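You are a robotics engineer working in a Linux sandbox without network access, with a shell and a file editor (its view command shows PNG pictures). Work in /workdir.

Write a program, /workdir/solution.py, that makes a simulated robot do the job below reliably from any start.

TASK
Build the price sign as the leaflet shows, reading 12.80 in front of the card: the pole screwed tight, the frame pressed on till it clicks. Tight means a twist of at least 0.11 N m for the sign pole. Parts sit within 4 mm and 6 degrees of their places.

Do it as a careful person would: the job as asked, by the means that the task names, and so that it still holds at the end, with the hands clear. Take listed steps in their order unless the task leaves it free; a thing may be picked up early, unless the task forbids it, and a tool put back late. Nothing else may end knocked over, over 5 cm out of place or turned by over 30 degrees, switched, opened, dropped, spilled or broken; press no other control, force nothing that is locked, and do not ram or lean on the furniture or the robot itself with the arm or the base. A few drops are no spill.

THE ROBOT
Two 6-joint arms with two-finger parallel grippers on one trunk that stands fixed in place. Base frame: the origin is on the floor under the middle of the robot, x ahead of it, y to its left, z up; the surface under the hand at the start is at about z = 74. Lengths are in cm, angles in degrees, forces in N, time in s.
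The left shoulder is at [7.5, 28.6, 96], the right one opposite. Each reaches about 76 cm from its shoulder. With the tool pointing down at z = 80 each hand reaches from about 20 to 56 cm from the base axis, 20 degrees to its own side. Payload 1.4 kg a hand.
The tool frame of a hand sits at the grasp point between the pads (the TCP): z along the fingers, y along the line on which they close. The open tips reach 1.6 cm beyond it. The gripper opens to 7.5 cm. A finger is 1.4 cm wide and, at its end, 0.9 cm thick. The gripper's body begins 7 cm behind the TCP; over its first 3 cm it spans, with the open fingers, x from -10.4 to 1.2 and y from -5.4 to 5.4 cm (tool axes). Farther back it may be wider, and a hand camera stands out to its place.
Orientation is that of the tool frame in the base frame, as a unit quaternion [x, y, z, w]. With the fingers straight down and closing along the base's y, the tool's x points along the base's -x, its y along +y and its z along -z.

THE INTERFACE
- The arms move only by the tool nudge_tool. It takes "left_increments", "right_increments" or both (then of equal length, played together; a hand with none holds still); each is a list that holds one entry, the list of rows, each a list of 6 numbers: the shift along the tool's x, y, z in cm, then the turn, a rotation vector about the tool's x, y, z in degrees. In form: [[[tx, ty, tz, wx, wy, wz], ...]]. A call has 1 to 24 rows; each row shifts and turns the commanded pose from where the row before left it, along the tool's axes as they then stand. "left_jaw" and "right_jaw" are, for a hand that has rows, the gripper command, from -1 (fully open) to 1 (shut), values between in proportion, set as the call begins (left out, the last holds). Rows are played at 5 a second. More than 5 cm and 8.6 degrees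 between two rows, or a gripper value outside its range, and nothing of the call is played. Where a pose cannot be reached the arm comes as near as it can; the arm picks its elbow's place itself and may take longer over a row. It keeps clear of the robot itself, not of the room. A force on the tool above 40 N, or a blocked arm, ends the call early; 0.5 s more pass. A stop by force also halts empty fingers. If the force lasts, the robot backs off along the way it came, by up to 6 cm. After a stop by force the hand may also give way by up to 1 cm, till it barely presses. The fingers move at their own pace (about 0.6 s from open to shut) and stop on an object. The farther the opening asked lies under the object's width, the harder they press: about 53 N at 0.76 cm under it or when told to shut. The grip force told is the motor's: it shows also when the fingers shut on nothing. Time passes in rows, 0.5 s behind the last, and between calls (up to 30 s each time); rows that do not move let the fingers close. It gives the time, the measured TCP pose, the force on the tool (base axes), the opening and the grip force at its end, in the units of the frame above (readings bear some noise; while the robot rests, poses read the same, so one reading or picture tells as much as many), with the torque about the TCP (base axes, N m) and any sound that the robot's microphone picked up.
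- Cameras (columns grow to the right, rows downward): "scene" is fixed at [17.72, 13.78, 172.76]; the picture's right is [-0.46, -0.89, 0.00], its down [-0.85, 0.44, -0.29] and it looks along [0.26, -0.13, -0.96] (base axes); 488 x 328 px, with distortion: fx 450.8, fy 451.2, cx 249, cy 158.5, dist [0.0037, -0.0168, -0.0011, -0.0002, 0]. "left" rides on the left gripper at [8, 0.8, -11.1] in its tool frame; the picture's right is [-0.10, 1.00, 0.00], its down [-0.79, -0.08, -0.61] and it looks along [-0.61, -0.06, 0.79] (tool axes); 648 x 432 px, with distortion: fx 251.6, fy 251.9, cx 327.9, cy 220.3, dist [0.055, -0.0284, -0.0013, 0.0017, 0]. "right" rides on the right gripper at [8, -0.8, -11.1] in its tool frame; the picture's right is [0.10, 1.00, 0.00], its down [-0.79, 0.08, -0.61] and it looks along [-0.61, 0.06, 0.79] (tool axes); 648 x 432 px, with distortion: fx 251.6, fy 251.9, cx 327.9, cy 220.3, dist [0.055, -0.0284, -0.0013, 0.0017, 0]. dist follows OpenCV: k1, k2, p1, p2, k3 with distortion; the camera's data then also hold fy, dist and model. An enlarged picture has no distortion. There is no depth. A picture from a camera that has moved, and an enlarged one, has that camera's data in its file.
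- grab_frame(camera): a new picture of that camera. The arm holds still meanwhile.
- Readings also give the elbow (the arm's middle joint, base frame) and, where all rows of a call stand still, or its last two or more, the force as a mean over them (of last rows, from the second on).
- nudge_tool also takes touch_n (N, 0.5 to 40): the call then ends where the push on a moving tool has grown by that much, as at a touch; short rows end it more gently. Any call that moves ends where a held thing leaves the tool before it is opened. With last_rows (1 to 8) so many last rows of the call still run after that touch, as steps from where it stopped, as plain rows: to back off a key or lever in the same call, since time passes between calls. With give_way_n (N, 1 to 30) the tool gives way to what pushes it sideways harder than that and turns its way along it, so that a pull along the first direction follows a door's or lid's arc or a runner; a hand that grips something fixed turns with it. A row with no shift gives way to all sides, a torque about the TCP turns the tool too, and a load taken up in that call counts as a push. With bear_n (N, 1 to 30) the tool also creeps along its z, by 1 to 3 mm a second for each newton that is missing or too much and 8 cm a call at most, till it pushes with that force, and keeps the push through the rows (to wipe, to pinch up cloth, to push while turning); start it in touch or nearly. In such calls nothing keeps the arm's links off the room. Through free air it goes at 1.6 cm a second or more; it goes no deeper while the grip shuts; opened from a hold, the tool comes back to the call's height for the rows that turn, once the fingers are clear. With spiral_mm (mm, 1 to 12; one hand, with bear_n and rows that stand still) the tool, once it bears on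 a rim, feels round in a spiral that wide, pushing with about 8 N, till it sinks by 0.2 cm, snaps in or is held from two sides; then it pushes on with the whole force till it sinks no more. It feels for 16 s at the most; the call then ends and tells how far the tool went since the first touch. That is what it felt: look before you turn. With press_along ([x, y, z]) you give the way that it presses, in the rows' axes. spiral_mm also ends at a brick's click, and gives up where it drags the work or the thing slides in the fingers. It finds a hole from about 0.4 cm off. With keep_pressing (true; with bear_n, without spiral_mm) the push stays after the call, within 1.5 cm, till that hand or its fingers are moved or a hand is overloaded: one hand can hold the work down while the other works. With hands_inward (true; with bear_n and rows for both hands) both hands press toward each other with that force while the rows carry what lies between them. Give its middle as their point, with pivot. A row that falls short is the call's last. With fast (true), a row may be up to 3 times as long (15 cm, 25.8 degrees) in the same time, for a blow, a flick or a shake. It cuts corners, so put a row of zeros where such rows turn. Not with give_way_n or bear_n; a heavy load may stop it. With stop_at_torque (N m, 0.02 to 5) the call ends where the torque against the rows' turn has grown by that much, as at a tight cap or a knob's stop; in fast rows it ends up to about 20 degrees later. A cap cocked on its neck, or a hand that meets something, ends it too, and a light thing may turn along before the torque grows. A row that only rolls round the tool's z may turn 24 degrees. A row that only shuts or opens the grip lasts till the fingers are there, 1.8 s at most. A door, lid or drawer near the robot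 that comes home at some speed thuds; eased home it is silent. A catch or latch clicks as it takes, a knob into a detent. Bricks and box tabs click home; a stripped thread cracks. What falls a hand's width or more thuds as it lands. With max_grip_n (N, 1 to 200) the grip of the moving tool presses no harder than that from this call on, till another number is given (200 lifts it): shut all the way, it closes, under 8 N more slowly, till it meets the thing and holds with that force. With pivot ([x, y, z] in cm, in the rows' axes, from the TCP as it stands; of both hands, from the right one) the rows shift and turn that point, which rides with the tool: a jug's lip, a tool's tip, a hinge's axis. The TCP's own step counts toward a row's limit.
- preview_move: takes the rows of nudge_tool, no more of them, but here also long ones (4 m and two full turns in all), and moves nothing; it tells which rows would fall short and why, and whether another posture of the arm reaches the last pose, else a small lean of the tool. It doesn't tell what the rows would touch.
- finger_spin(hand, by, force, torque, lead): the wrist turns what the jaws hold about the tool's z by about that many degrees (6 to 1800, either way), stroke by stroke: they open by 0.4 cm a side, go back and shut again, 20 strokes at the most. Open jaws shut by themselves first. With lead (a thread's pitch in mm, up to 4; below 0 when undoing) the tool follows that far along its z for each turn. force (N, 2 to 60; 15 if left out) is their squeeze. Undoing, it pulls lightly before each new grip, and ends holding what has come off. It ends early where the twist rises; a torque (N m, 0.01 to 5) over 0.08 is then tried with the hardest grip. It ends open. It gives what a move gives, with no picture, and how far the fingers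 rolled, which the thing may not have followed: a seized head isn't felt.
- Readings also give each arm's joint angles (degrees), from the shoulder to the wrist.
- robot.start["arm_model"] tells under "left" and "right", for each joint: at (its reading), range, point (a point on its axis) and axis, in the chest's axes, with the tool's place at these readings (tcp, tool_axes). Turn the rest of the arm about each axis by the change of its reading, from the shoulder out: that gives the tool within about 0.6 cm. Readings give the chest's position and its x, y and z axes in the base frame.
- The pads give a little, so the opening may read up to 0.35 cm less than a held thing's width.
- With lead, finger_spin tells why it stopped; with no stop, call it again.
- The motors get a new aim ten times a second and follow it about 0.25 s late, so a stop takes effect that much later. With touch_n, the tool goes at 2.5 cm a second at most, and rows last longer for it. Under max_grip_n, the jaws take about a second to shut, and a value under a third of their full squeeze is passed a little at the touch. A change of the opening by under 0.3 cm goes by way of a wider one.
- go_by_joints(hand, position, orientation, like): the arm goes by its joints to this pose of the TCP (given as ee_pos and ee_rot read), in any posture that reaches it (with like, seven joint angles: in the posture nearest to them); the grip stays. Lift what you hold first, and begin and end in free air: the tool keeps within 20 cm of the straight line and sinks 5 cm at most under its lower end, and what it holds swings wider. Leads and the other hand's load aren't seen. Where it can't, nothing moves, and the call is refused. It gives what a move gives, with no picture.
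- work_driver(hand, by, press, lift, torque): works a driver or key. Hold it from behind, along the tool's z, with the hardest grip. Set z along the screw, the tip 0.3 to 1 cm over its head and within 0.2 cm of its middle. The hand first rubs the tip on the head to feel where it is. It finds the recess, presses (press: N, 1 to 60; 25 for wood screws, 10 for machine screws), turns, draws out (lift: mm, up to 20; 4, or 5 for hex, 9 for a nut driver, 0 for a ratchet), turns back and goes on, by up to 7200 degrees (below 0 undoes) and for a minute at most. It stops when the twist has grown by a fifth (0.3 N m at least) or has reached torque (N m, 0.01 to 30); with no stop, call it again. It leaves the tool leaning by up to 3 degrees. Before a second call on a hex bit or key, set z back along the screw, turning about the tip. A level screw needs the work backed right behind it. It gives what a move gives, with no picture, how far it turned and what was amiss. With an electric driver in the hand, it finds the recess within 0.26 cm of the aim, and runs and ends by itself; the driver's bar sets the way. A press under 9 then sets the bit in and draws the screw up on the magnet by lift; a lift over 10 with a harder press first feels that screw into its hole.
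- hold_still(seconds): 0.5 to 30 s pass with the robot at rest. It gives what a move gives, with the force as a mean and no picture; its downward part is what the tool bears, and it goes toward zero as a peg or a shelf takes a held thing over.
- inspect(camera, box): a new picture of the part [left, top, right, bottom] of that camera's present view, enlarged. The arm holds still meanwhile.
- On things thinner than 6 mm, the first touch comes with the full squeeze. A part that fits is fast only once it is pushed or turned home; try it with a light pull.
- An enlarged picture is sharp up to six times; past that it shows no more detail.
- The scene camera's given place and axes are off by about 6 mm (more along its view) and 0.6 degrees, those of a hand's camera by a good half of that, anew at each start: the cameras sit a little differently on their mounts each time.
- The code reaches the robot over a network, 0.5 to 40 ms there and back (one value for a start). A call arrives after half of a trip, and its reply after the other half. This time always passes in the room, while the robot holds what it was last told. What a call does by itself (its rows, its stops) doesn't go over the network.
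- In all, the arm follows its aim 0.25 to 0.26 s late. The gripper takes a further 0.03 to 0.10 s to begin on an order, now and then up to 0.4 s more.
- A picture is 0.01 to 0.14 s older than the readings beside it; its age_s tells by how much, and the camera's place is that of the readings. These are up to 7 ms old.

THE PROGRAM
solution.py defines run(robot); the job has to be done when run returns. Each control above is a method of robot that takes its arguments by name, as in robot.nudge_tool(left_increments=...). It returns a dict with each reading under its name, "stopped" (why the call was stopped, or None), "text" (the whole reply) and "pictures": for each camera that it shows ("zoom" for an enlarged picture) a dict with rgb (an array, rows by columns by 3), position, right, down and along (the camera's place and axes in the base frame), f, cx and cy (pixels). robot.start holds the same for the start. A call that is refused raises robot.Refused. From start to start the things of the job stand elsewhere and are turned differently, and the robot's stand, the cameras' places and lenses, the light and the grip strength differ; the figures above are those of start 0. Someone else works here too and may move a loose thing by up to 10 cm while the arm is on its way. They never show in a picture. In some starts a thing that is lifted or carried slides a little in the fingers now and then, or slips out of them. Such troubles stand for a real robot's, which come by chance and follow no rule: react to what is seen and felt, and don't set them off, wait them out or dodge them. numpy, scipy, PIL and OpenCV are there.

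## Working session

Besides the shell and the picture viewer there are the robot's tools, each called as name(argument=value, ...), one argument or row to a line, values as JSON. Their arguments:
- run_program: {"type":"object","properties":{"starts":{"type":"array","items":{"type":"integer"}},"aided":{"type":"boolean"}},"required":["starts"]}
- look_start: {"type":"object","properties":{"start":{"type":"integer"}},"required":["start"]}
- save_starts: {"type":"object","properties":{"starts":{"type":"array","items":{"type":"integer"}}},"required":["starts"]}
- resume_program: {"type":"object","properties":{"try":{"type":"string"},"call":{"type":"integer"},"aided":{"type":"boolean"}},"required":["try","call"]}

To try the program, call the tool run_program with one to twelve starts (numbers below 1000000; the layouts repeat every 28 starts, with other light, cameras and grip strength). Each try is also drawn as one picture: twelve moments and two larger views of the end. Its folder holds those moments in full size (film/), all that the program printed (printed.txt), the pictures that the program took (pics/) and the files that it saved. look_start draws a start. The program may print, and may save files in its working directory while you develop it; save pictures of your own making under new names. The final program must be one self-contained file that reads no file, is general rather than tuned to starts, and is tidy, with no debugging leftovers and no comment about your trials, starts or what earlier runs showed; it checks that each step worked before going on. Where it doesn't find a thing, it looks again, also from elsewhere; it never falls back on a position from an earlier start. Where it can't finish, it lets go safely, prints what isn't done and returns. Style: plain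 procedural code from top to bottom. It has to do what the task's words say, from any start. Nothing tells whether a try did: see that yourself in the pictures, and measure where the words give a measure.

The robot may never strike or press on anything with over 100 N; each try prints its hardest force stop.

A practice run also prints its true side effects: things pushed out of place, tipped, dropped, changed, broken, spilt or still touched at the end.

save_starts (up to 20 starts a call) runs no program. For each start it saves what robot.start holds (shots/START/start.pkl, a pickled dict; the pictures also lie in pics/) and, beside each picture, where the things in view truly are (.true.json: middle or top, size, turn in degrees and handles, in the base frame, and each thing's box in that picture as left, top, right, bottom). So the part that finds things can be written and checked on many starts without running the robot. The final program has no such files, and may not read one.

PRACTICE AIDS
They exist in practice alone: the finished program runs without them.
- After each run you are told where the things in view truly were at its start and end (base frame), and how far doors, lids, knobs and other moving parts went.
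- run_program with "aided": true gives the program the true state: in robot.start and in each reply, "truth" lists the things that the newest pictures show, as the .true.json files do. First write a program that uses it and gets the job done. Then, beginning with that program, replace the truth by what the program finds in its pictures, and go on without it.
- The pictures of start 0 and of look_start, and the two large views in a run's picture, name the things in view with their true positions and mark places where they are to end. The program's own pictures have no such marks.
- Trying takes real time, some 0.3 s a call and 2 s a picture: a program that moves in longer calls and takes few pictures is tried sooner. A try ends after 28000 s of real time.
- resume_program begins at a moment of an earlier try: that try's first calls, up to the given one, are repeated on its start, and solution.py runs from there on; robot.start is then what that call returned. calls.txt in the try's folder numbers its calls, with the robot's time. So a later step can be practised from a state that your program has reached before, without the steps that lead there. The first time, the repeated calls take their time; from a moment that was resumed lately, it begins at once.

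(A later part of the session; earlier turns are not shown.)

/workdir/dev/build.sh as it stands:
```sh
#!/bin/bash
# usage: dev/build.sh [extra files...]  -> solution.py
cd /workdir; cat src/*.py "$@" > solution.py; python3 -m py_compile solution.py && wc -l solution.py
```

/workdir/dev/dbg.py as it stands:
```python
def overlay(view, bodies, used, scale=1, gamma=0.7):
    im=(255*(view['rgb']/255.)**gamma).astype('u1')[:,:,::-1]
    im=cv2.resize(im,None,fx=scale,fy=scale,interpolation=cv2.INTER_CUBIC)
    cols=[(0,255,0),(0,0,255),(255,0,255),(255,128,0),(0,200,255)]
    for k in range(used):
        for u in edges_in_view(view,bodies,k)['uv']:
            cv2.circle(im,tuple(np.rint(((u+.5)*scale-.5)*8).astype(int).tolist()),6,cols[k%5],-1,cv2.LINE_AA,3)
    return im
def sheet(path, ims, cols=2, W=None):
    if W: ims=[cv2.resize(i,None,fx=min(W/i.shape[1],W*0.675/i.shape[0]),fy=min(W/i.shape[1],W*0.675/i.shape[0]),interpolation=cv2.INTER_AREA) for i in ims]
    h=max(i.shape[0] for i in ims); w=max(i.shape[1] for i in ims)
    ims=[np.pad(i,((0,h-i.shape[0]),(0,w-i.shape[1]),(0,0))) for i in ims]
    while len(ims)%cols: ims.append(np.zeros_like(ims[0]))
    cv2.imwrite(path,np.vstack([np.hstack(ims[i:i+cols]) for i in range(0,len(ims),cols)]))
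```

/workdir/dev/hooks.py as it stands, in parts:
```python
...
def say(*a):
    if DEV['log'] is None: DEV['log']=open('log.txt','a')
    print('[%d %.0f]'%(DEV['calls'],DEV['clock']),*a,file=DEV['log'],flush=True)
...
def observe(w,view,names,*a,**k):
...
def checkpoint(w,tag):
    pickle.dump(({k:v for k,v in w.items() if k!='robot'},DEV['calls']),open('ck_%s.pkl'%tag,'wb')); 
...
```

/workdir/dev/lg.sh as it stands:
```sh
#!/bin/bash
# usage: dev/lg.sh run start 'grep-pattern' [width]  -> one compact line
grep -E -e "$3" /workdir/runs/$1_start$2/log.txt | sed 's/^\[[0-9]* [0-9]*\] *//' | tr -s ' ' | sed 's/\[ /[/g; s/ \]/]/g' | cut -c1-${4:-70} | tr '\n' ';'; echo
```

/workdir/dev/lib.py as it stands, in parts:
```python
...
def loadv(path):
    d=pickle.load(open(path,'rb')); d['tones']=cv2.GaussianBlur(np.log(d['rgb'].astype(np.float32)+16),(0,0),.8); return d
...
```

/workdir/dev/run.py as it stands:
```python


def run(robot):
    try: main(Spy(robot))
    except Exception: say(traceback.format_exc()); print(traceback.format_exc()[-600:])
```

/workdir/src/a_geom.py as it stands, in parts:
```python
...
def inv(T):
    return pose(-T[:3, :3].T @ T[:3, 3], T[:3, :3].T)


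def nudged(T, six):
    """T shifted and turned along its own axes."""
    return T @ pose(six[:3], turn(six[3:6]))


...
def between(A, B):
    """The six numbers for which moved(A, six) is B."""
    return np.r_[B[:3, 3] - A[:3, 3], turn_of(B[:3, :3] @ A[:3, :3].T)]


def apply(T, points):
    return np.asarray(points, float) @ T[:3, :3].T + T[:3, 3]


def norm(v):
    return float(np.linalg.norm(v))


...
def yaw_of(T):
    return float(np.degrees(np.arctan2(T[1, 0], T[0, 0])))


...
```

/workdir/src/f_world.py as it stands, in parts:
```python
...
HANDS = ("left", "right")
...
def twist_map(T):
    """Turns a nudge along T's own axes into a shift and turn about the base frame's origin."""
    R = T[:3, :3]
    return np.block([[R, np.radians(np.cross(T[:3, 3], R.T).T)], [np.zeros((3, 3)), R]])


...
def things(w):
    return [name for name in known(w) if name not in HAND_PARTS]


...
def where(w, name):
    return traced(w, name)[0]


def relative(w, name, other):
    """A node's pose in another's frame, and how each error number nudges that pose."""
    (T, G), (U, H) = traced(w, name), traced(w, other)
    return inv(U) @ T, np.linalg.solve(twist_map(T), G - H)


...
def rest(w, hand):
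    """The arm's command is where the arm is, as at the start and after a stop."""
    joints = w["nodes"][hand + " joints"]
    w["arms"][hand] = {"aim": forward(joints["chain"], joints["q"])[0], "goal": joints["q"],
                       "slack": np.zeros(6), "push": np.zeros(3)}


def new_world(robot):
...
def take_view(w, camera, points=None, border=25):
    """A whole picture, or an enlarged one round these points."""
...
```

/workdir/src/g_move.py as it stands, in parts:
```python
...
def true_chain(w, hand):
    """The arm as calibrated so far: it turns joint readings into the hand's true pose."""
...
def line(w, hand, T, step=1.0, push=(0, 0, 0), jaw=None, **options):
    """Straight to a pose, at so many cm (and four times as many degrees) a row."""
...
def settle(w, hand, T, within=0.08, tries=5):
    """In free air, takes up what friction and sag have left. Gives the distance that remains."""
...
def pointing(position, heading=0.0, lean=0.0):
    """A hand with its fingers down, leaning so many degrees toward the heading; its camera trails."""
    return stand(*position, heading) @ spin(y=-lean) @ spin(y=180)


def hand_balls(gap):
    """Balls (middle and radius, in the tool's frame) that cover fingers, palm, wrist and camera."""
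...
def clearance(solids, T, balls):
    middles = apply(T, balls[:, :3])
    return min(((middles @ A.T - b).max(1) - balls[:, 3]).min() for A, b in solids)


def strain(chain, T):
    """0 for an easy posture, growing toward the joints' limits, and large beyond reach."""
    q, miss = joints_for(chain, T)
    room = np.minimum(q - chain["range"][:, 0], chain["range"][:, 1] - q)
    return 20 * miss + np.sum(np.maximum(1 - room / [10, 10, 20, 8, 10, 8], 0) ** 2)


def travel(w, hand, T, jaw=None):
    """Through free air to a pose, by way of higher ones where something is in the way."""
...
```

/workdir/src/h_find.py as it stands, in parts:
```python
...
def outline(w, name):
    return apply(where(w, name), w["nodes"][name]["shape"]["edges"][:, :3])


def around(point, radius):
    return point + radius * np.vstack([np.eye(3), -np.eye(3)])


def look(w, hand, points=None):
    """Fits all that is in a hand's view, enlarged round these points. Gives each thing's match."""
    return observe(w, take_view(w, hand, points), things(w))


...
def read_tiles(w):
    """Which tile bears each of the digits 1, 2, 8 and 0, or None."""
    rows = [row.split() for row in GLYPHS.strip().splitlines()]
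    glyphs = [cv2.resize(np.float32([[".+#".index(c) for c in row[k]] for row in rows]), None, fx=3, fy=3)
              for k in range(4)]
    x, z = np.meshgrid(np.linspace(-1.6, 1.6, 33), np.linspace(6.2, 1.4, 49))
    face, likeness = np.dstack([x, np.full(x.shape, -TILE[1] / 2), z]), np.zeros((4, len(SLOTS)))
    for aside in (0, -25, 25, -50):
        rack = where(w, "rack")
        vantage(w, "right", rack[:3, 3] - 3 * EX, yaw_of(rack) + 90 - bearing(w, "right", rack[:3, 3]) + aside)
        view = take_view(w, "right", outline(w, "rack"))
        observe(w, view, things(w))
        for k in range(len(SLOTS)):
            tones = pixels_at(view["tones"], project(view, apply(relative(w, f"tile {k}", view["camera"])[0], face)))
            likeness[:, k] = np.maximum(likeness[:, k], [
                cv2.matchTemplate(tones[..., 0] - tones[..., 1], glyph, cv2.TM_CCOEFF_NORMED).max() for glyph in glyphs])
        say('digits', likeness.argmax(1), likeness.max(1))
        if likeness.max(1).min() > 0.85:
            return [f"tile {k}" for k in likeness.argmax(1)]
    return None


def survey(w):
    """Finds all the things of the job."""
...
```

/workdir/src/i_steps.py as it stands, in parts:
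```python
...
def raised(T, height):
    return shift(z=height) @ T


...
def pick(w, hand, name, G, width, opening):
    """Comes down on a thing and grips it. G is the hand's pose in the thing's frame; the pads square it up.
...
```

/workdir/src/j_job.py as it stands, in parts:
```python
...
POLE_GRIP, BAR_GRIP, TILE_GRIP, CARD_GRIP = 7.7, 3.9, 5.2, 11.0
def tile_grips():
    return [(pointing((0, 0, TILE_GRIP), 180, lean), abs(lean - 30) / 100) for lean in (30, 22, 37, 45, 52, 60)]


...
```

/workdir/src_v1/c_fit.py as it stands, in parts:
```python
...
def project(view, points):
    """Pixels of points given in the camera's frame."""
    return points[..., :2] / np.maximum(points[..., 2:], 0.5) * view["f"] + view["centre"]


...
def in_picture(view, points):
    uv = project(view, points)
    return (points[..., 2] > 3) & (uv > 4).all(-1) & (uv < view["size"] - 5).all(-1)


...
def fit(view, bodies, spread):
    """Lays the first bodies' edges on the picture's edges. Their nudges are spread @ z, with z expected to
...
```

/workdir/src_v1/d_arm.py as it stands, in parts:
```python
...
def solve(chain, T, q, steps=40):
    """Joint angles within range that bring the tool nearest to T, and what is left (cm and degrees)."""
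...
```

View /tmp/m.png

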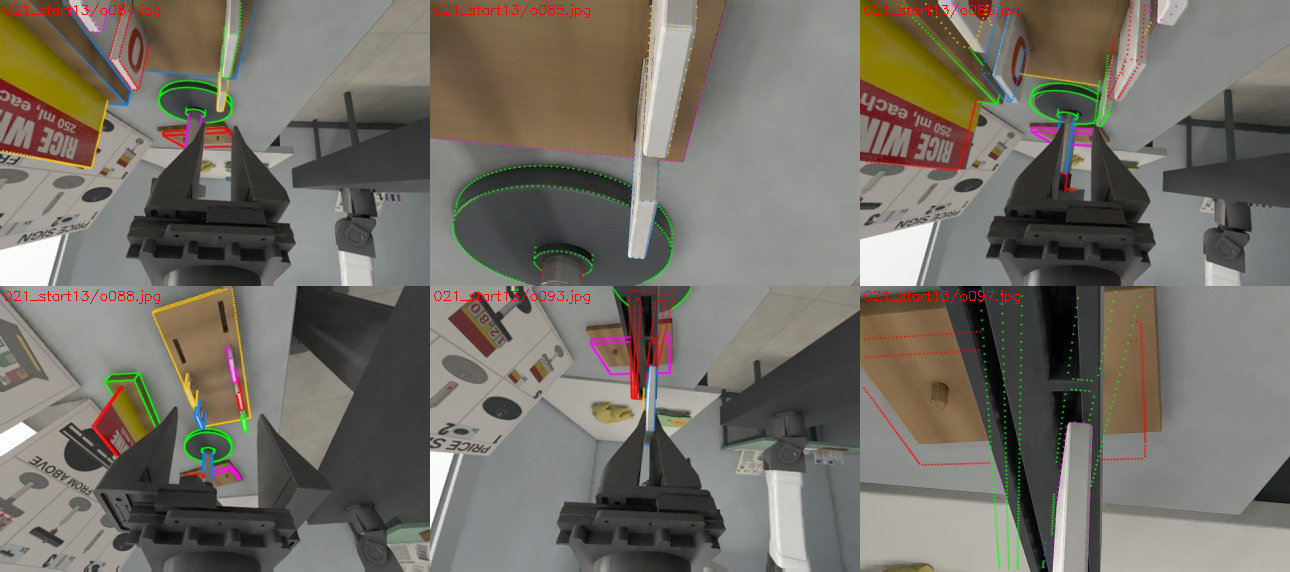

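```bash
cd /workdir; cat dev/lib.py | head -20; cat > dev/t30.py <<'E'
import sys; sys.path.insert(0,'dev')
from lib import *
w,_=pickle.load(open('runs/021_start13/ck_fit_tile1.pkl','rb'))
for n in ('foot','frame','rack','tile 0','easel'): print(n,where(w,n)[:3,3],yaw_of(where(w,n)))
for G,h in tile_grips():
    T=where(w,'tile 0')@G; B=hand_balls(2.6); out=[]
    for n in things(w):
        if n=='tile 0': continue
        U=where(w,n); S=[(A@U[:3,:3].T,b+A@U[:3,:3].T@U[:3,3]) for A,b in w['nodes'][n]['shape']['solids']]
        c=[clearance(S,T,B[i:i+1]) for i in range(len(B))]
        if min(c)<2.5: out.append('%s %.1f %s'%(n,min(c),B[np.argmin(c)][:3]))
    print(np.degrees(np.arccos(-G[2,2])).round(),out)
E
python3 dev/t30.py
```

```text
import pickle,glob,json,time,sys,os
for f in sorted(glob.glob('/workdir/src/*.py'))+['/workdir/dev/dbg.py']: exec(compile(open(f).read(),f,'exec'))
np.set_printoptions(precision=2,suppress=True,linewidth=200)
def loadv(path):
    d=pickle.load(open(path,'rb')); d['tones']=cv2.GaussianBlur(np.log(d['rgb'].astype(np.float32)+16),(0,0),.8); return d
def bundle(build,p0,sp,items,stages=(8,6,4,3,3),sg=(1,1,1,5,5,5)):
    """items: dicts view, T (camera frame), others [(shape,T)]"""
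    p=np.array(p0,float); n=len(p); sg=np.array(sg,float)
    for far in stages:
        sh=build(p); shd=[build(p+1e-5*e) for e in np.eye(n)]; data=[]
        for i,it in enumerate(items):
            v,T=it['view'],it['T']; e=edges_in_view(v,[(sh,T)]+it['others'],0)
            if not len(e['uv']): continue
            eye=inv(T)[:3,3]; base=shown_edges(sh,eye); idx=np.abs(base[None,:,:3]-e['points'][:,None]).sum(2).argmin(1)
            Jp=np.zeros((len(idx),n))
            for j,s in enumerate(shd):
                b=shown_edges(s,eye)
                if b.shape==base.shape: Jp[:,j]=(e['rate'][:,:3]*(b[idx,:3]-base[idx,:3])).sum(1)*1e5
            G,S=edge_profiles(v,e['uv'],e['normal'],e['sign'],far); data.append((i,np.c_[Jp,e['rate']],G,S,e['weight']))
        N=n+6*len(items); x=np.zeros(N); prior=np.r_[sp,np.tile(sg,len(items))]; cur=np.r_[p-p0,np.zeros(N-n)]
foot [41.5   9.22 74.06] -89.99999056156474
frame [41.52  9.34 85.14] -90.02476628604882
rack [ 38.7  -10.76  73.98] -98.44070592686421
tile 0 [36.27 -2.52 74.48] -98.94413720312988
easel [52.69 -3.55 74.  ] -97.4999656477513
30.0 ['frame 0.3 [-8.9 -4.  -8.5]', 'rack 2.1 [ 0.  -1.8  1. ]', 'tile 1 1.4 [ 0.  -2.  -2.5]', 'tile 2 2.0 [  8.    0.  -11.5]']
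22.0 ['frame -0.3 [-8.9 -4.  -8.5]', 'rack 2.1 [ 0.  -1.8  1. ]', 'tile 1 1.7 [ 0.  -2.  -2.5]']
37.0 ['frame 0.6 [-8.9 -4.  -8.5]', 'rack 2.2 [ 0.  -1.8  1. ]', 'tile 1 1.1 [ 0.  -2.  -2.5]', 'tile 2 0.4 [  8.    0.  -11.5]']
45.0 ['frame 1.3 [-8.9 -1.3 -8.5]', 'rack 2.3 [ 0.  -1.8  1. ]', 'tile 1 0.8 [ 0.  -2.  -2.5]', 'tile 2 -1.4 [  8.    0.  -11.5]']
52.0 ['rack 1.5 [  8.    0.  -11.5]', 'tile 1 0.8 [ 0.  -2.  -2.5]', 'tile 2 -1.1 [  8.    0.  -11.5]']
60.0 ['rack -0.5 [  8.    0.  -11.5]', 'tile 1 0.8 [ 0.  -2.4 -5. ]', 'tile 2 -1.2 [  8.    0.  -11.5]', 'tile 4 1.9 [-0.3 -4.  -8.5]', 'tile 5 1.9 [-0.3 -4.  -8.5]']
```

```bash
cd /workdir; ls runs/021_start13/pics | sed -n '160,185p' | tr '\n' ' '; ls runs/021_start13/film; cat runs/021_start13/printed.txt
```

```text
340_zoom.png 341_right.json 341_right.png 346_zoom.json 346_zoom.png 347_zoom.json 347_zoom.png 349_zoom.json 349_zoom.png 350_zoom.json 350_zoom.png 358_right.json 358_right.png 359_zoom.json 359_zoom.png 362_right.json 362_right.png 363_zoom.json 363_zoom.png 370_right.json 370_right.png 382_right.json 382_right.png 384_right.json 384_right.png 387_right.json 00_0s.png
01_40s.png
02_68s.png
03_108s.png
04_142s.png
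05_203s.png
06_252s.png
07_349s.png
08_430s.png
09_589s.png
10_690s.png
11_785s.png
FAILED fit_tile [2]
```

```bash
cd /workdir; ls runs/021_start13/pics | grep png | sed -n '66,84p' | tr '\n' ' '; cat > dev/t31.py <<'E'
import sys; sys.path.insert(0,'dev')
from lib import *
w,_=pickle.load(open('runs/021_start13/ck_fit_tile1.pkl','rb'))
ims=[]
for i in (84,86):
    v=loadv('runs/021_start13/v%03d.pkl'%i)
    shapes={n:w['nodes'][n]['shape'] for n in v['poses']}
    # fit each group separately with wide doubt, camera free
    for grp in (['foot','pole'],['easel','card'],['rack','tile 0','tile 1','tile 2','tile 4','tile 5'],['frame']):
        names=grp+[n for n in v['poses'] if n not in grp]
        B=[(shapes[n],v['poses'][n]) for n in names]
        root=v['poses'][grp[0]]
        S=np.vstack([np.linalg.solve(twist_map(v['poses'][n]),twist_map(root))@np.diag([1,1,.3,1,1,5]) for n in grp])
        z,c,m,a=fit(v,B,S)
        T=v['cam']@nudged(root,np.diag([1,1,.3,1,1,5])@z)
        print(i,grp[0],m,T[:3,3],yaw_of(T))
    print('cam',v['cam'][:3,3])
    ims.append(cv2.resize(v['rgb'][:,:,::-1],None,fx=1,fy=1))
cv2.imwrite('/tmp/m.png',np.hstack(ims))
E
python3 dev/t31.py
```

```text
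290_right.png 292_zoom.png 293_right.png 301_zoom.png 302_zoom.png 310_zoom.png 311_zoom.png 319_right.png 320_zoom.png 323_right.png 325_zoom.png 328_right.png 335_right.png 338_right.png 340_zoom.png 341_right.png 346_zoom.png 347_zoom.png 349_zoom.png 84 foot [0.87 0.59] [41.54  9.31 74.02] -90.00777726863998
84 easel [0.91 0.95] [52.65 -3.59 74.02] -97.68952460542542
84 rack [0.77 0.9  0.85 0.   0.69 0.75] [ 38.7  -10.74  73.97] -98.28383395701738
84 frame [0.98] [41.56  9.31 85.11] -90.23628480089364
cam [ 35.12 -16.03  88.43]
86 foot [0.85 0.77] [40.88  9.54 73.92] -89.98933570935492
86 easel [0.79 0.96] [52.16 -3.25 73.92] -96.87465897510617
86 rack [0.68 0.6  0.57 0.44 0.69 0.67] [ 38.78 -10.03  73.55] -96.23829385322574
86 frame [0.36] [41.96  9.35 85.05] -91.74888887434165
cam [ 36.4  -15.48  85.81]
```

View /tmp/m.png

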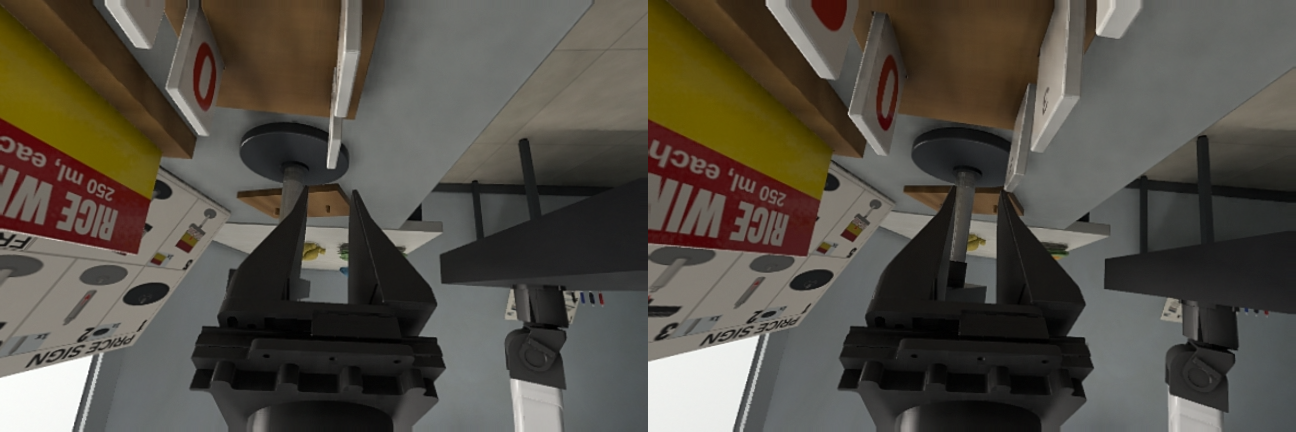

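```bash
cd /workdir; cat > dev/t32.py <<'E'
import sys; sys.path.insert(0,'dev')
from lib import *
c=[]
for f in sorted(glob.glob('runs/021_start*/v*.pkl')+glob.glob('runs/019_start*/v*.pkl')):
    v=pickle.load(open(f,'rb')); o='right' if v['camera'].startswith('left') else 'left'
    if o not in v['poses']: continue
    T=v['poses'][o]; P=apply(T,[(0,0,0),(-10,0,-8),(8,0,-11),(-4,0,-15)])
    if in_picture(v,P).all():
        uv=project(v,P); eye=inv(T)[:3,3]-(-3,0,-9)
        c.append((np.ptp(uv,axis=0).max(),f,o,eye/norm(eye)))
c.sort(key=lambda x:-x[0]); pick=[]
for x in c:
    if all(x[3]@p[3]<0.9 for p in pick): pick.append(x)
ims=[]
for s,f,o,e in pick[:4]:
    print(int(s),f,o,e)
    v=pickle.load(open(f,'rb')); T=v['poses'][o]; B=hand_balls(2)
    uv=project(v,apply(T,B[:,:3])); m=(uv.max(0)+uv.min(0))/2; h=np.ptp(uv,axis=0).max()*.75
    k=600/(2*h); M=np.array([[k,0,300-k*m[0]],[0,k,300-k*m[1]]])
    im=cv2.warpAffine((255*(v['rgb']/255.)**.6).astype('u1')[:,:,::-1],M,(600,600),flags=cv2.INTER_CUBIC)
    for b,u in zip(B,uv):
        d=apply(T,b[:3])[2]; cv2.circle(im,tuple(np.rint(k*(u-m)+300).astype(int).tolist()),int(k*b[3]*v['f']/d),(0,255,0),1)
    ims.append(im)
cv2.imwrite('/tmp/m.png',np.vstack([np.hstack(ims[:2]),np.hstack(ims[2:4])]) if len(ims)>3 else np.hstack(ims))
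E
python3 dev/t32.py
```

```text
151 runs/019_start4/v051.pkl left [-0.14 -0.98  0.13]
100 runs/021_start6/v095.pkl left [-0.81 -0.52  0.26]
76 runs/021_start6/v044.pkl right [-0.8   0.41  0.44]
```

View /tmp/m.png

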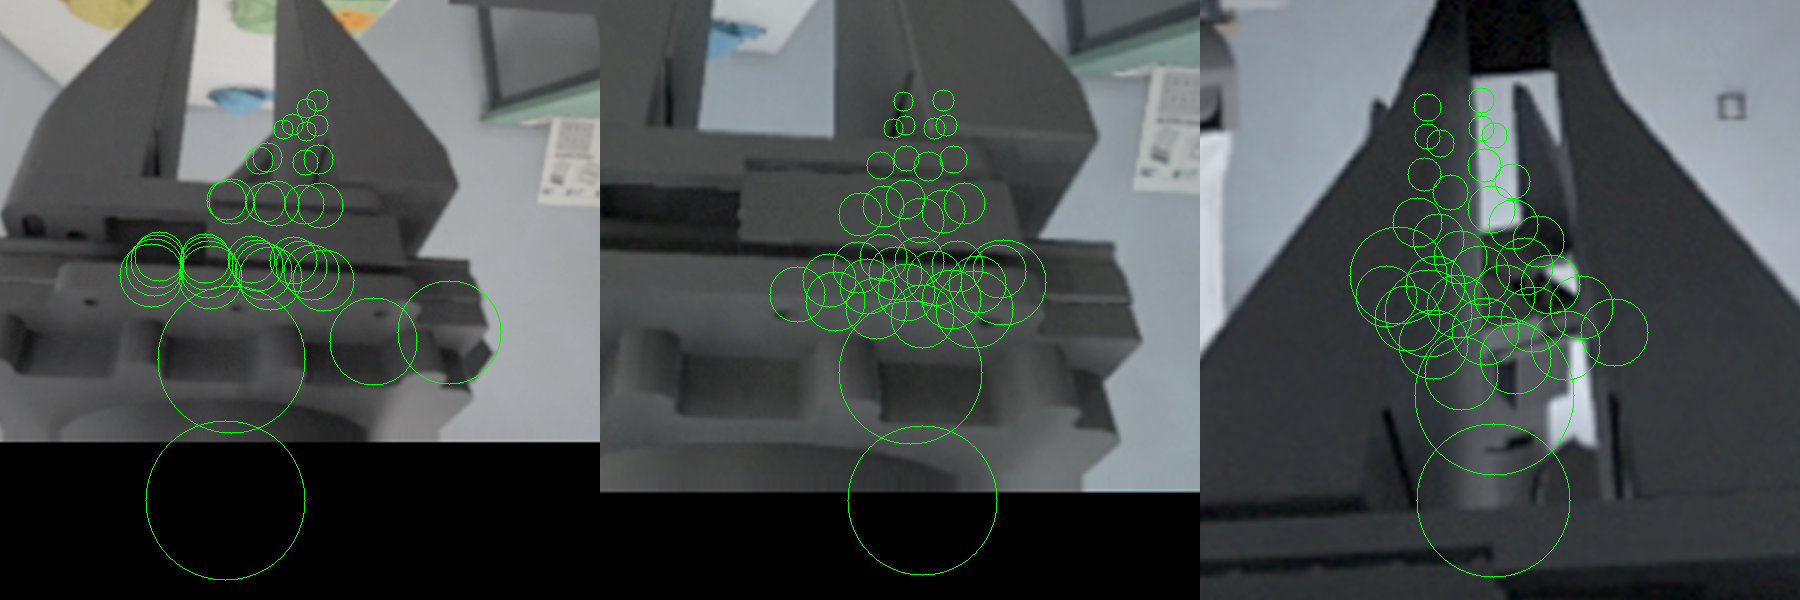

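```bash
cd /workdir; python3 - <<'E'
import re
p='src/h_find.py'; s=open(p).read()
old=s[s.index("    for aside in (0, -25, 25, -50):"):s.index("        view = take_view(w, \"right\", outline(w, \"rack\"))")]
new='''    for front, aside in ((4, 0), (5.5, 0), (4, -25), (4, 25)):
        travel(w, "right", where(w, "rack") @ pointing((0, -front, 21), 90 + aside, 10), 7.5)
        look(w, "right")
'''
s=s.replace(old,new); open(p,'w').write(s)
E
cat > dev/m8.py <<'E'
def main(robot):
    w=new_world(robot)
    say('STEP',survey(w)); checkpoint(w,'survey')
    say('cmd',where(w,'right')[:3,3],w['arms']['right']['goal']-w['nodes']['right joints']['q'])
    travel(w,'left',pointing((36,20,84+4),-75,55),7.5)
    for k,(h,l) in enumerate(((90,0),(0,0),(45,10),(-45,0),(90,35))):
        travel(w,'right',pointing((38,-8,90),h,l),2.6)
        v=take_view(w,'left'); observe(w,v,things(w))
        v=take_view(w,'left',apply(where(w,'right'),hand_balls(2.6)[:,:3]),40); observe(w,v,things(w))
E
dev/build.sh dev/hooks.py dev/run.py dev/m8.py; python3 - <<'E'
import sys; sys.path.insert(0,'/workdir/dev')
from lib import *
import pickle
w,_=pickle.load(open('/workdir/runs/021_start13/ck_survey.pkl','rb'))
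for T in (pointing((36,20,88),-75,55),pointing((36,22,92),-75,50),pointing((33,24,95),-70,40)):
    C=T@relative(w,'left camera','left')[0]
    print(strain(true_chain(w,'left'),T), project(w['lens']['left'],apply(inv(C),[(38,-8,90),(38,-8,110)])))
E
```

```text
1519 solution.py
0.04188785380869396 [[304.76 224.15]
 [314.78 341.35]]
0.0247567454602962 [[302.78 215.43]
 [311.2  332.19]]
0.0021910063461866055 [[303.89 230.42]
 [309.14 348.17]]
```

```bash
cd /workdir; sed -i 's/pointing((36,20,84+4),-75,55)/pointing((33,19,93),-42,50)/' dev/m8.py; sed -i 's/pointing((38,-8,90),h,l)/pointing((36,-9,88),h,l)/' dev/m8.py; dev/build.sh dev/hooks.py dev/run.py dev/m8.py
```

```text
1519 solution.py
```

run_program(
  starts=[21,1],
)

```text
start 21: the program ran to its end; ended at 77 s after 58 calls; force stops 0; side effects: none; picture: runs/022_start21/film.png
truly, at the start (base frame, cm): number one tile middle [29.8, -25.3, 77.6], turned -95.0 degrees; number two tile middle [22.4, -27.3, 77.6], turned -95.0 degrees; number eight tile middle [23.6, -11.8, 77.6], turned -95.0 degrees; number zero tile middle [30.6, -14.9, 77.6], turned -95.0 degrees; rice wine card middle [42.9, -20.4, 80.5], turned -102.0 degrees; sign pole middle [22.2, 17.4, 80.4], turned -90.0 degrees; number frame middle [31.7, 17.4, 78.2], turned -90.0 degrees; number nine tile middle [30.2, -20.1, 77.6], turned -95.0 degrees; number five tile middle [22.8, -22.2, 77.6], turned -95.0 degrees; sign foot middle [33.1, 0.5, 75.6], turned -90.0 degrees; number three tile middle [23.2, -17.0, 77.6], turned -95.0 degrees; tile holder middle [26.6, -19.8, 75.0], turned -95.0 degrees; peg board middle [27.2, 17.4, 75.2], turned -90.0 degrees; card holder middle [43.0, -20.4, 75.2],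 turned -102.0 degrees; display hook middle [24.4, -50.1, 78.7], turned -90.0 degrees; display hook middle [24.4, -55.5, 78.7], turned -90.0 degrees
truly, at the end (base frame, cm): number one tile middle [29.8, -25.3, 77.6], turned -95.0 degrees; number two tile middle [22.4, -27.3, 77.6], turned -95.0 degrees; number eight tile middle [23.6, -11.8, 77.6], turned -95.0 degrees; number zero tile middle [30.6, -14.9, 77.6], turned -95.0 degrees; rice wine card middle [42.9, -20.4, 80.5], turned -102.0 degrees; sign pole middle [22.2, 17.4, 80.4], turned -90.0 degrees; number frame middle [31.7, 17.4, 78.2], turned -90.0 degrees; sign foot middle [33.1, 0.5, 75.6], turned -90.0 degrees; number nine tile middle [30.2, -20.1, 77.6], turned -95.0 degrees; number three tile middle [23.2, -17.0, 77.6], turned -95.0 degrees; card holder middle [43.0, -20.4, 75.2], turned -102.0 degrees; tile holder middle [26.6, -19.8, 75.0], turned -95.0 degrees; peg board middle [27.2, 17.4, 75.2], turned -90.0 degrees; number five tile middle [22.8, -22.2, 77.6], turned -95.0 degrees; leaflet middle [60.4, 5.9, 87.3], turned -93.0 degrees; leaflet middle [61.7, -41.5, 87.3], turned -90.0 degrees

start 1: the program ran to its end; ended at 71 s after 52 calls; force stops 0; side effects: none; picture: runs/022_start1/film.png
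truly, at the start (base frame, cm): number one tile middle [29.7, -20.8, 77.6], turned -106.0 degrees; number two tile middle [22.1, -21.3, 77.6], turned -106.0 degrees; number eight tile middle [26.4, -6.3, 77.6], turned -106.0 degrees; number zero tile middle [32.6, -10.8, 77.6], turned -106.0 degrees; rice wine card middle [43.0, -22.3, 80.5], turned -86.0 degrees; sign pole middle [22.3, 21.7, 80.4], turned -75.0 degrees; number frame middle [36.2, 27.2, 77.0], turned 140.0 degrees; number nine tile middle [31.2, -15.8, 77.6], turned -106.0 degrees; number five tile middle [23.5, -16.3, 77.6], turned -106.0 degrees; number three tile middle [25.0, -11.3, 77.6], turned -106.0 degrees; card holder middle [43.1, -22.3, 75.2], turned -86.0 degrees; tile holder middle [27.7, -14.8, 75.0], turned -106.0 degrees; sign foot middle [33.1, 5.5, 75.6], turned -90.0 degrees; peg board middle [27.1, 23.0, 75.2], turned -75.0 degrees; display hook middle [24.4, -45.1, 78.7], turned -90.0 degrees; leaflet middle [61.7, -36.5, 87.3], turned -90.0 degrees
truly, at the end (base frame, cm): number one tile middle [29.7, -20.8, 77.6], turned -106.0 degrees; number two tile middle [22.1, -21.3, 77.6], turned -106.0 degrees; number eight tile middle [26.4, -6.3, 77.6], turned -106.0 degrees; number zero tile middle [32.6, -10.8, 77.6], turned -106.0 degrees; rice wine card middle [43.0, -22.3, 80.5], turned -86.0 degrees; sign pole middle [22.3, 21.7, 80.4], turned -75.0 degrees; number frame middle [36.2, 27.2, 77.0], turned 140.0 degrees; number nine tile middle [31.2, -15.8, 77.6], turned -106.0 degrees; number three tile middle [25.0, -11.3, 77.6], turned -106.0 degrees; tile holder middle [27.7, -14.8, 75.0], turned -106.0 degrees; number five tile middle [23.5, -16.3, 77.6], turned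 -106.0 degrees; card holder middle [43.1, -22.3, 75.2], turned -86.0 degrees; sign foot middle [33.1, 5.5, 75.6], turned -90.0 degrees; peg board middle [27.1, 23.0, 75.2], turned -75.0 degrees; leaflet middle [59.4, 11.9, 87.3], turned -94.0 degrees; leaflet middle [61.7, -36.5, 87.3], turned -90.0 degrees
```

```bash
cd /workdir; for s in 21 1; do dev/lg.sh 022 $s 'digits|STEP|cmd|Trace|Error'; done; cat > dev/t32.py <<'E'
import sys; sys.path.insert(0,'dev')
from lib import *
ims=[]
for f in sorted(glob.glob('runs/022_start21/v*.pkl'))[-9::2]:
    v=pickle.load(open(f,'rb')); T=v['poses']['right']; B=hand_balls(2.6)
    uv=project(v,apply(T,B[:,:3]))
    im=np.ascontiguousarray((255*(v['rgb']/255.)**.6).astype('u1')[:,:,::-1])
    for b,u in zip(B,uv):
        d=apply(T,b[:3])[2]; cv2.circle(im,tuple(np.rint(u).astype(int).tolist()),int(b[3]*v['f']/d),(0,255,0),1)
    ims.append(im[::-1,::-1][:,90:560])
cv2.imwrite('/tmp/m.png',np.vstack([np.hstack(ims[:3]),np.hstack(ims[3:5]+[0*ims[0]])]))
E
python3 dev/t32.py
```

```text
digits [6 3 0 4] [0.96 0.93 0.92 0.95];STEP True;cmd [22.17 -20.16 95.26] [0.18 -0.05 0.04 0.31 0.42 0.23];
digits [6 3 0 4] [0.96 0.92 0.92 0.95];STEP True;cmd [23.95 -12.94 95.23] [0.51 -0.8 1.13 -0.24 0.33 0.51];
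```

View /tmp/m.png

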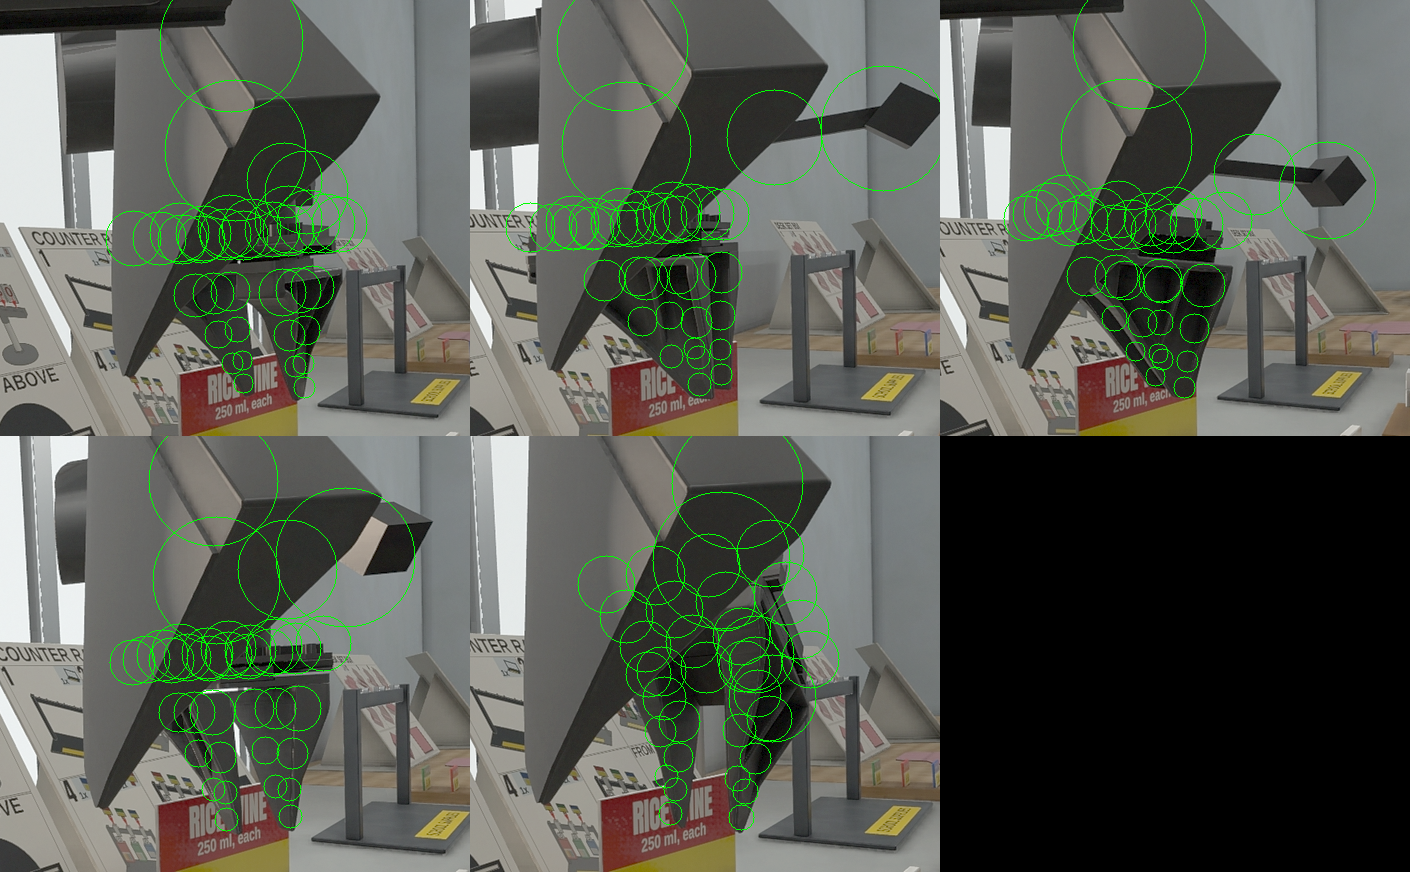

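```bash
cd /workdir; cat dev/ck.sh; cat > dev/m9.py <<'E'
def main(robot):
    w=restore_embedded(robot)
    for h in HANDS: rest(w,h)
    hand='right'; name='tile 0'
    G=pointing((0,0,TILE_GRIP),180,37)
    travel(w,hand,raised(where(w,name)@G,4.5),2.6); look(w,hand); settle(w,hand,raised(where(w,name)@G,4.5),.2); look(w,hand)
    for h in (4,3,2,1,0):
        T=raised(where(w,name)@G,h)
        r=line(w,hand,T); say('h',h,between(T,where(w,hand)),r['right_force'],w['nodes']['right joints']['q'],w['arms'][hand]['goal']-w['nodes']['right joints']['q'],r['text'][-300:].replace('\n','|'))
        look(w,'left',around(where(w,'frame')[:3,3]+(0,-8,3),7)); look(w,hand)
E
head -c 600 dev/ckdata.py | cut -c1-200
```

```text
#!/bin/bash
# embed a checkpoint: dev/ck.sh runs/xxx/ck_tag.pkl
cd /workdir; python3 - "$1" <<'P'
import sys,zlib,base64,pickle
w,n=pickle.load(open(sys.argv[1],'rb'))
for v in w['lens'].values(): v.pop('rgb',None); v.pop('tones',None)
open('dev/ckdata.py','w').write("\nimport zlib,base64\nCK=%r\ndef restore(robot):\n    w,DEV['calls']=pickle.loads(zlib.decompress(base64.b64decode(CK))); w['robot']=robot; note(w,robot.start); return w\n"%base64.b64encode(zlib.compress(pickle.dumps((w,n)))).decode())
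print('resume at call',n)
P

import zlib,base64
CK='eJzsnQV0VMf3xxcIwYOH4FIkRQotFCj2FmmRQHApUiBYcAtSNLgUKywuhUJxKFCgFOlbHFoogRLcIThJcCf/ZGdm071vh3n78u78z++c7Dm/3zY7d97n2di9d76Ees1eWC6JJe4z3OY/JXmv3h079bfF/WeqHp06h+QLat+/k+NP7z7t+3XqFWILnOLVp3fsb1N8
```

```bash
cd /workdir; dev/ck.sh runs/021_start13/ck_fit_tile1.pkl; sed -i 's/restore_embedded/restore/; /for h in HANDS: rest/d' dev/m9.py; dev/build.sh dev/hooks.py dev/ckdata.py dev/run.py dev/m9.py; sed -n '318,320p' runs/021_start13/calls.txt; head -3 runs/021_start13/calls.txt
```

```text
resume at call 319
1524 solution.py
318 439.2 s grab_frame
319 439.5 s inspect
320 441.7 s nudge_tool
1 0.1 s inspect
2 0.5 s inspect
3 2.7 s nudge_tool
```

resume_program(
  try="021_start13",
  call=319,
)

```text
start 13: the program ran to its end; ended at 445 s after 19 calls; force stops 1, the hardest at 40 N; side effects: none; picture: runs/023_start13/film.png
truly, at the start (base frame, cm): number one tile middle [43.3, -15.0, 77.6], turned -98.0 degrees; number two tile middle [35.9, -16.6, 77.6], turned -98.0 degrees; number eight tile middle [38.0, -1.1, 77.6], turned -98.0 degrees; number zero tile middle [44.8, -4.7, 77.6], turned -98.0 degrees; rice wine card middle [54.2, -2.1, 80.5], turned -97.0 degrees; sign pole middle [40.2, 28.2, 80.4], turned -76.0 degrees; number frame middle [58.0, 34.2, 75.5], turned -84.0 degrees; number five tile middle [36.6, -11.4, 77.6], turned -98.0 degrees; number three tile middle [37.3, -6.3, 77.6], turned -98.0 degrees; number nine tile middle [44.0, -9.8, 77.6], turned -98.0 degrees; tile holder middle [40.5, -9.3, 75.0], turned -98.0 degrees; peg board middle [45.1, 29.4, 75.2], turned -76.0 degrees; sign foot middle [43.1, 10.5, 75.6], turned -90.0 degrees; card holder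 middle [54.3, -2.1, 75.2], turned -97.0 degrees; display hook middle [34.4, -40.1, 78.7], turned -90.0 degrees; display hook middle [34.4, -45.5, 78.7], turned -90.0 degrees
truly, at the end (base frame, cm): number one tile middle [44.6, 19.4, 75.7], turned 172.0 degrees; number two tile middle [43.6, 14.9, 77.0], turned -98.0 degrees; number eight tile middle [38.0, -1.1, 77.6], turned -98.0 degrees; number zero tile middle [44.8, -4.7, 77.6], turned -98.0 degrees; rice wine card middle [54.2, -2.1, 80.5], turned -97.0 degrees; sign pole middle [43.1, 10.5, 81.3], turned -5.0 degrees; number frame middle [45.4, 31.6, 76.7], turned 14.0 degrees; number three tile middle [37.3, -6.3, 77.6], turned -98.0 degrees; tile holder middle [40.5, -9.3, 75.0], turned -98.0 degrees; number five tile middle [36.6, -11.4, 77.6], turned -98.0 degrees; number nine tile middle [44.0, -9.8, 77.6], turned -98.0 degrees; sign foot middle [43.1, 10.5, 75.6], turned -89.0 degrees; card holder middle [54.3, -2.1, 75.2], turned -97.0 degrees; peg board middle [45.0, 29.4, 75.2], turned -77.0 degrees; leaflet middle [71.3, 13.2, 87.3], turned -89.0 degrees; folded t-shirt middle [29.0, 72.0, 77.1], turned -89.0 degrees
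```

```bash
cd /workdir; cat > dev/t33.py <<'E'
import sys; sys.path.insert(0,'dev')
from lib import *
fs=sorted(glob.glob('runs/021_start13/pics/*.json'))
print(len(fs))
for i in range(80,92):
    d=json.load(open(fs[i])); print(i,os.path.basename(fs[i]),np.array(d['position']),np.array(d['along']),np.array(d['right']),round(d['f']))
E
python3 dev/t33.py
```

```text
174
80 341_right.json [43.4  -1.21 97.42] [-0.08  0.99  0.07] [-0.99 -0.07 -0.09] 252
81 346_zoom.json [ 23.24  50.61 107.91] [ 0.54 -0.54 -0.65] [0.71 0.7  0.01] 1353
82 347_zoom.json [43.43 -0.73 95.05] [-0.08  0.99  0.07] [-0.99 -0.08 -0.09] 781
83 349_zoom.json [ 23.24  50.61 107.91] [ 0.54 -0.54 -0.65] [0.71 0.7  0.01] 1376
84 350_zoom.json [43.39 -0.78 94.16] [-0.08  0.99  0.06] [-0.99 -0.07 -0.09] 778
85 358_right.json [ 43.34  -0.09 100.  ] [-0.08  0.99 -0.1 ] [-0.99 -0.09 -0.09] 252
86 359_zoom.json [ 23.23  50.61 107.91] [ 0.54 -0.54 -0.65] [0.71 0.7  0.01] 1526
87 362_right.json [ 37.15 -13.83  88.05] [ 0.07  0.97 -0.25] [-1.    0.05 -0.07] 252
88 363_zoom.json [ 37.16 -13.87  88.07] [ 0.07  0.97 -0.25] [-1.    0.05 -0.07] 756
89 370_right.json [ 38.45 -13.26  85.29] [ 0.09  0.98 -0.19] [-0.99  0.06 -0.13] 252
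90 382_right.json [ 28.74 -17.22 103.89] [ 0.52  0.45 -0.73] [-0.65  0.76  0.  ] 252
91 384_right.json [ 35.28 -21.53 101.36] [ 0.1   0.72 -0.69] [-0.99  0.15  0.01] 252
```

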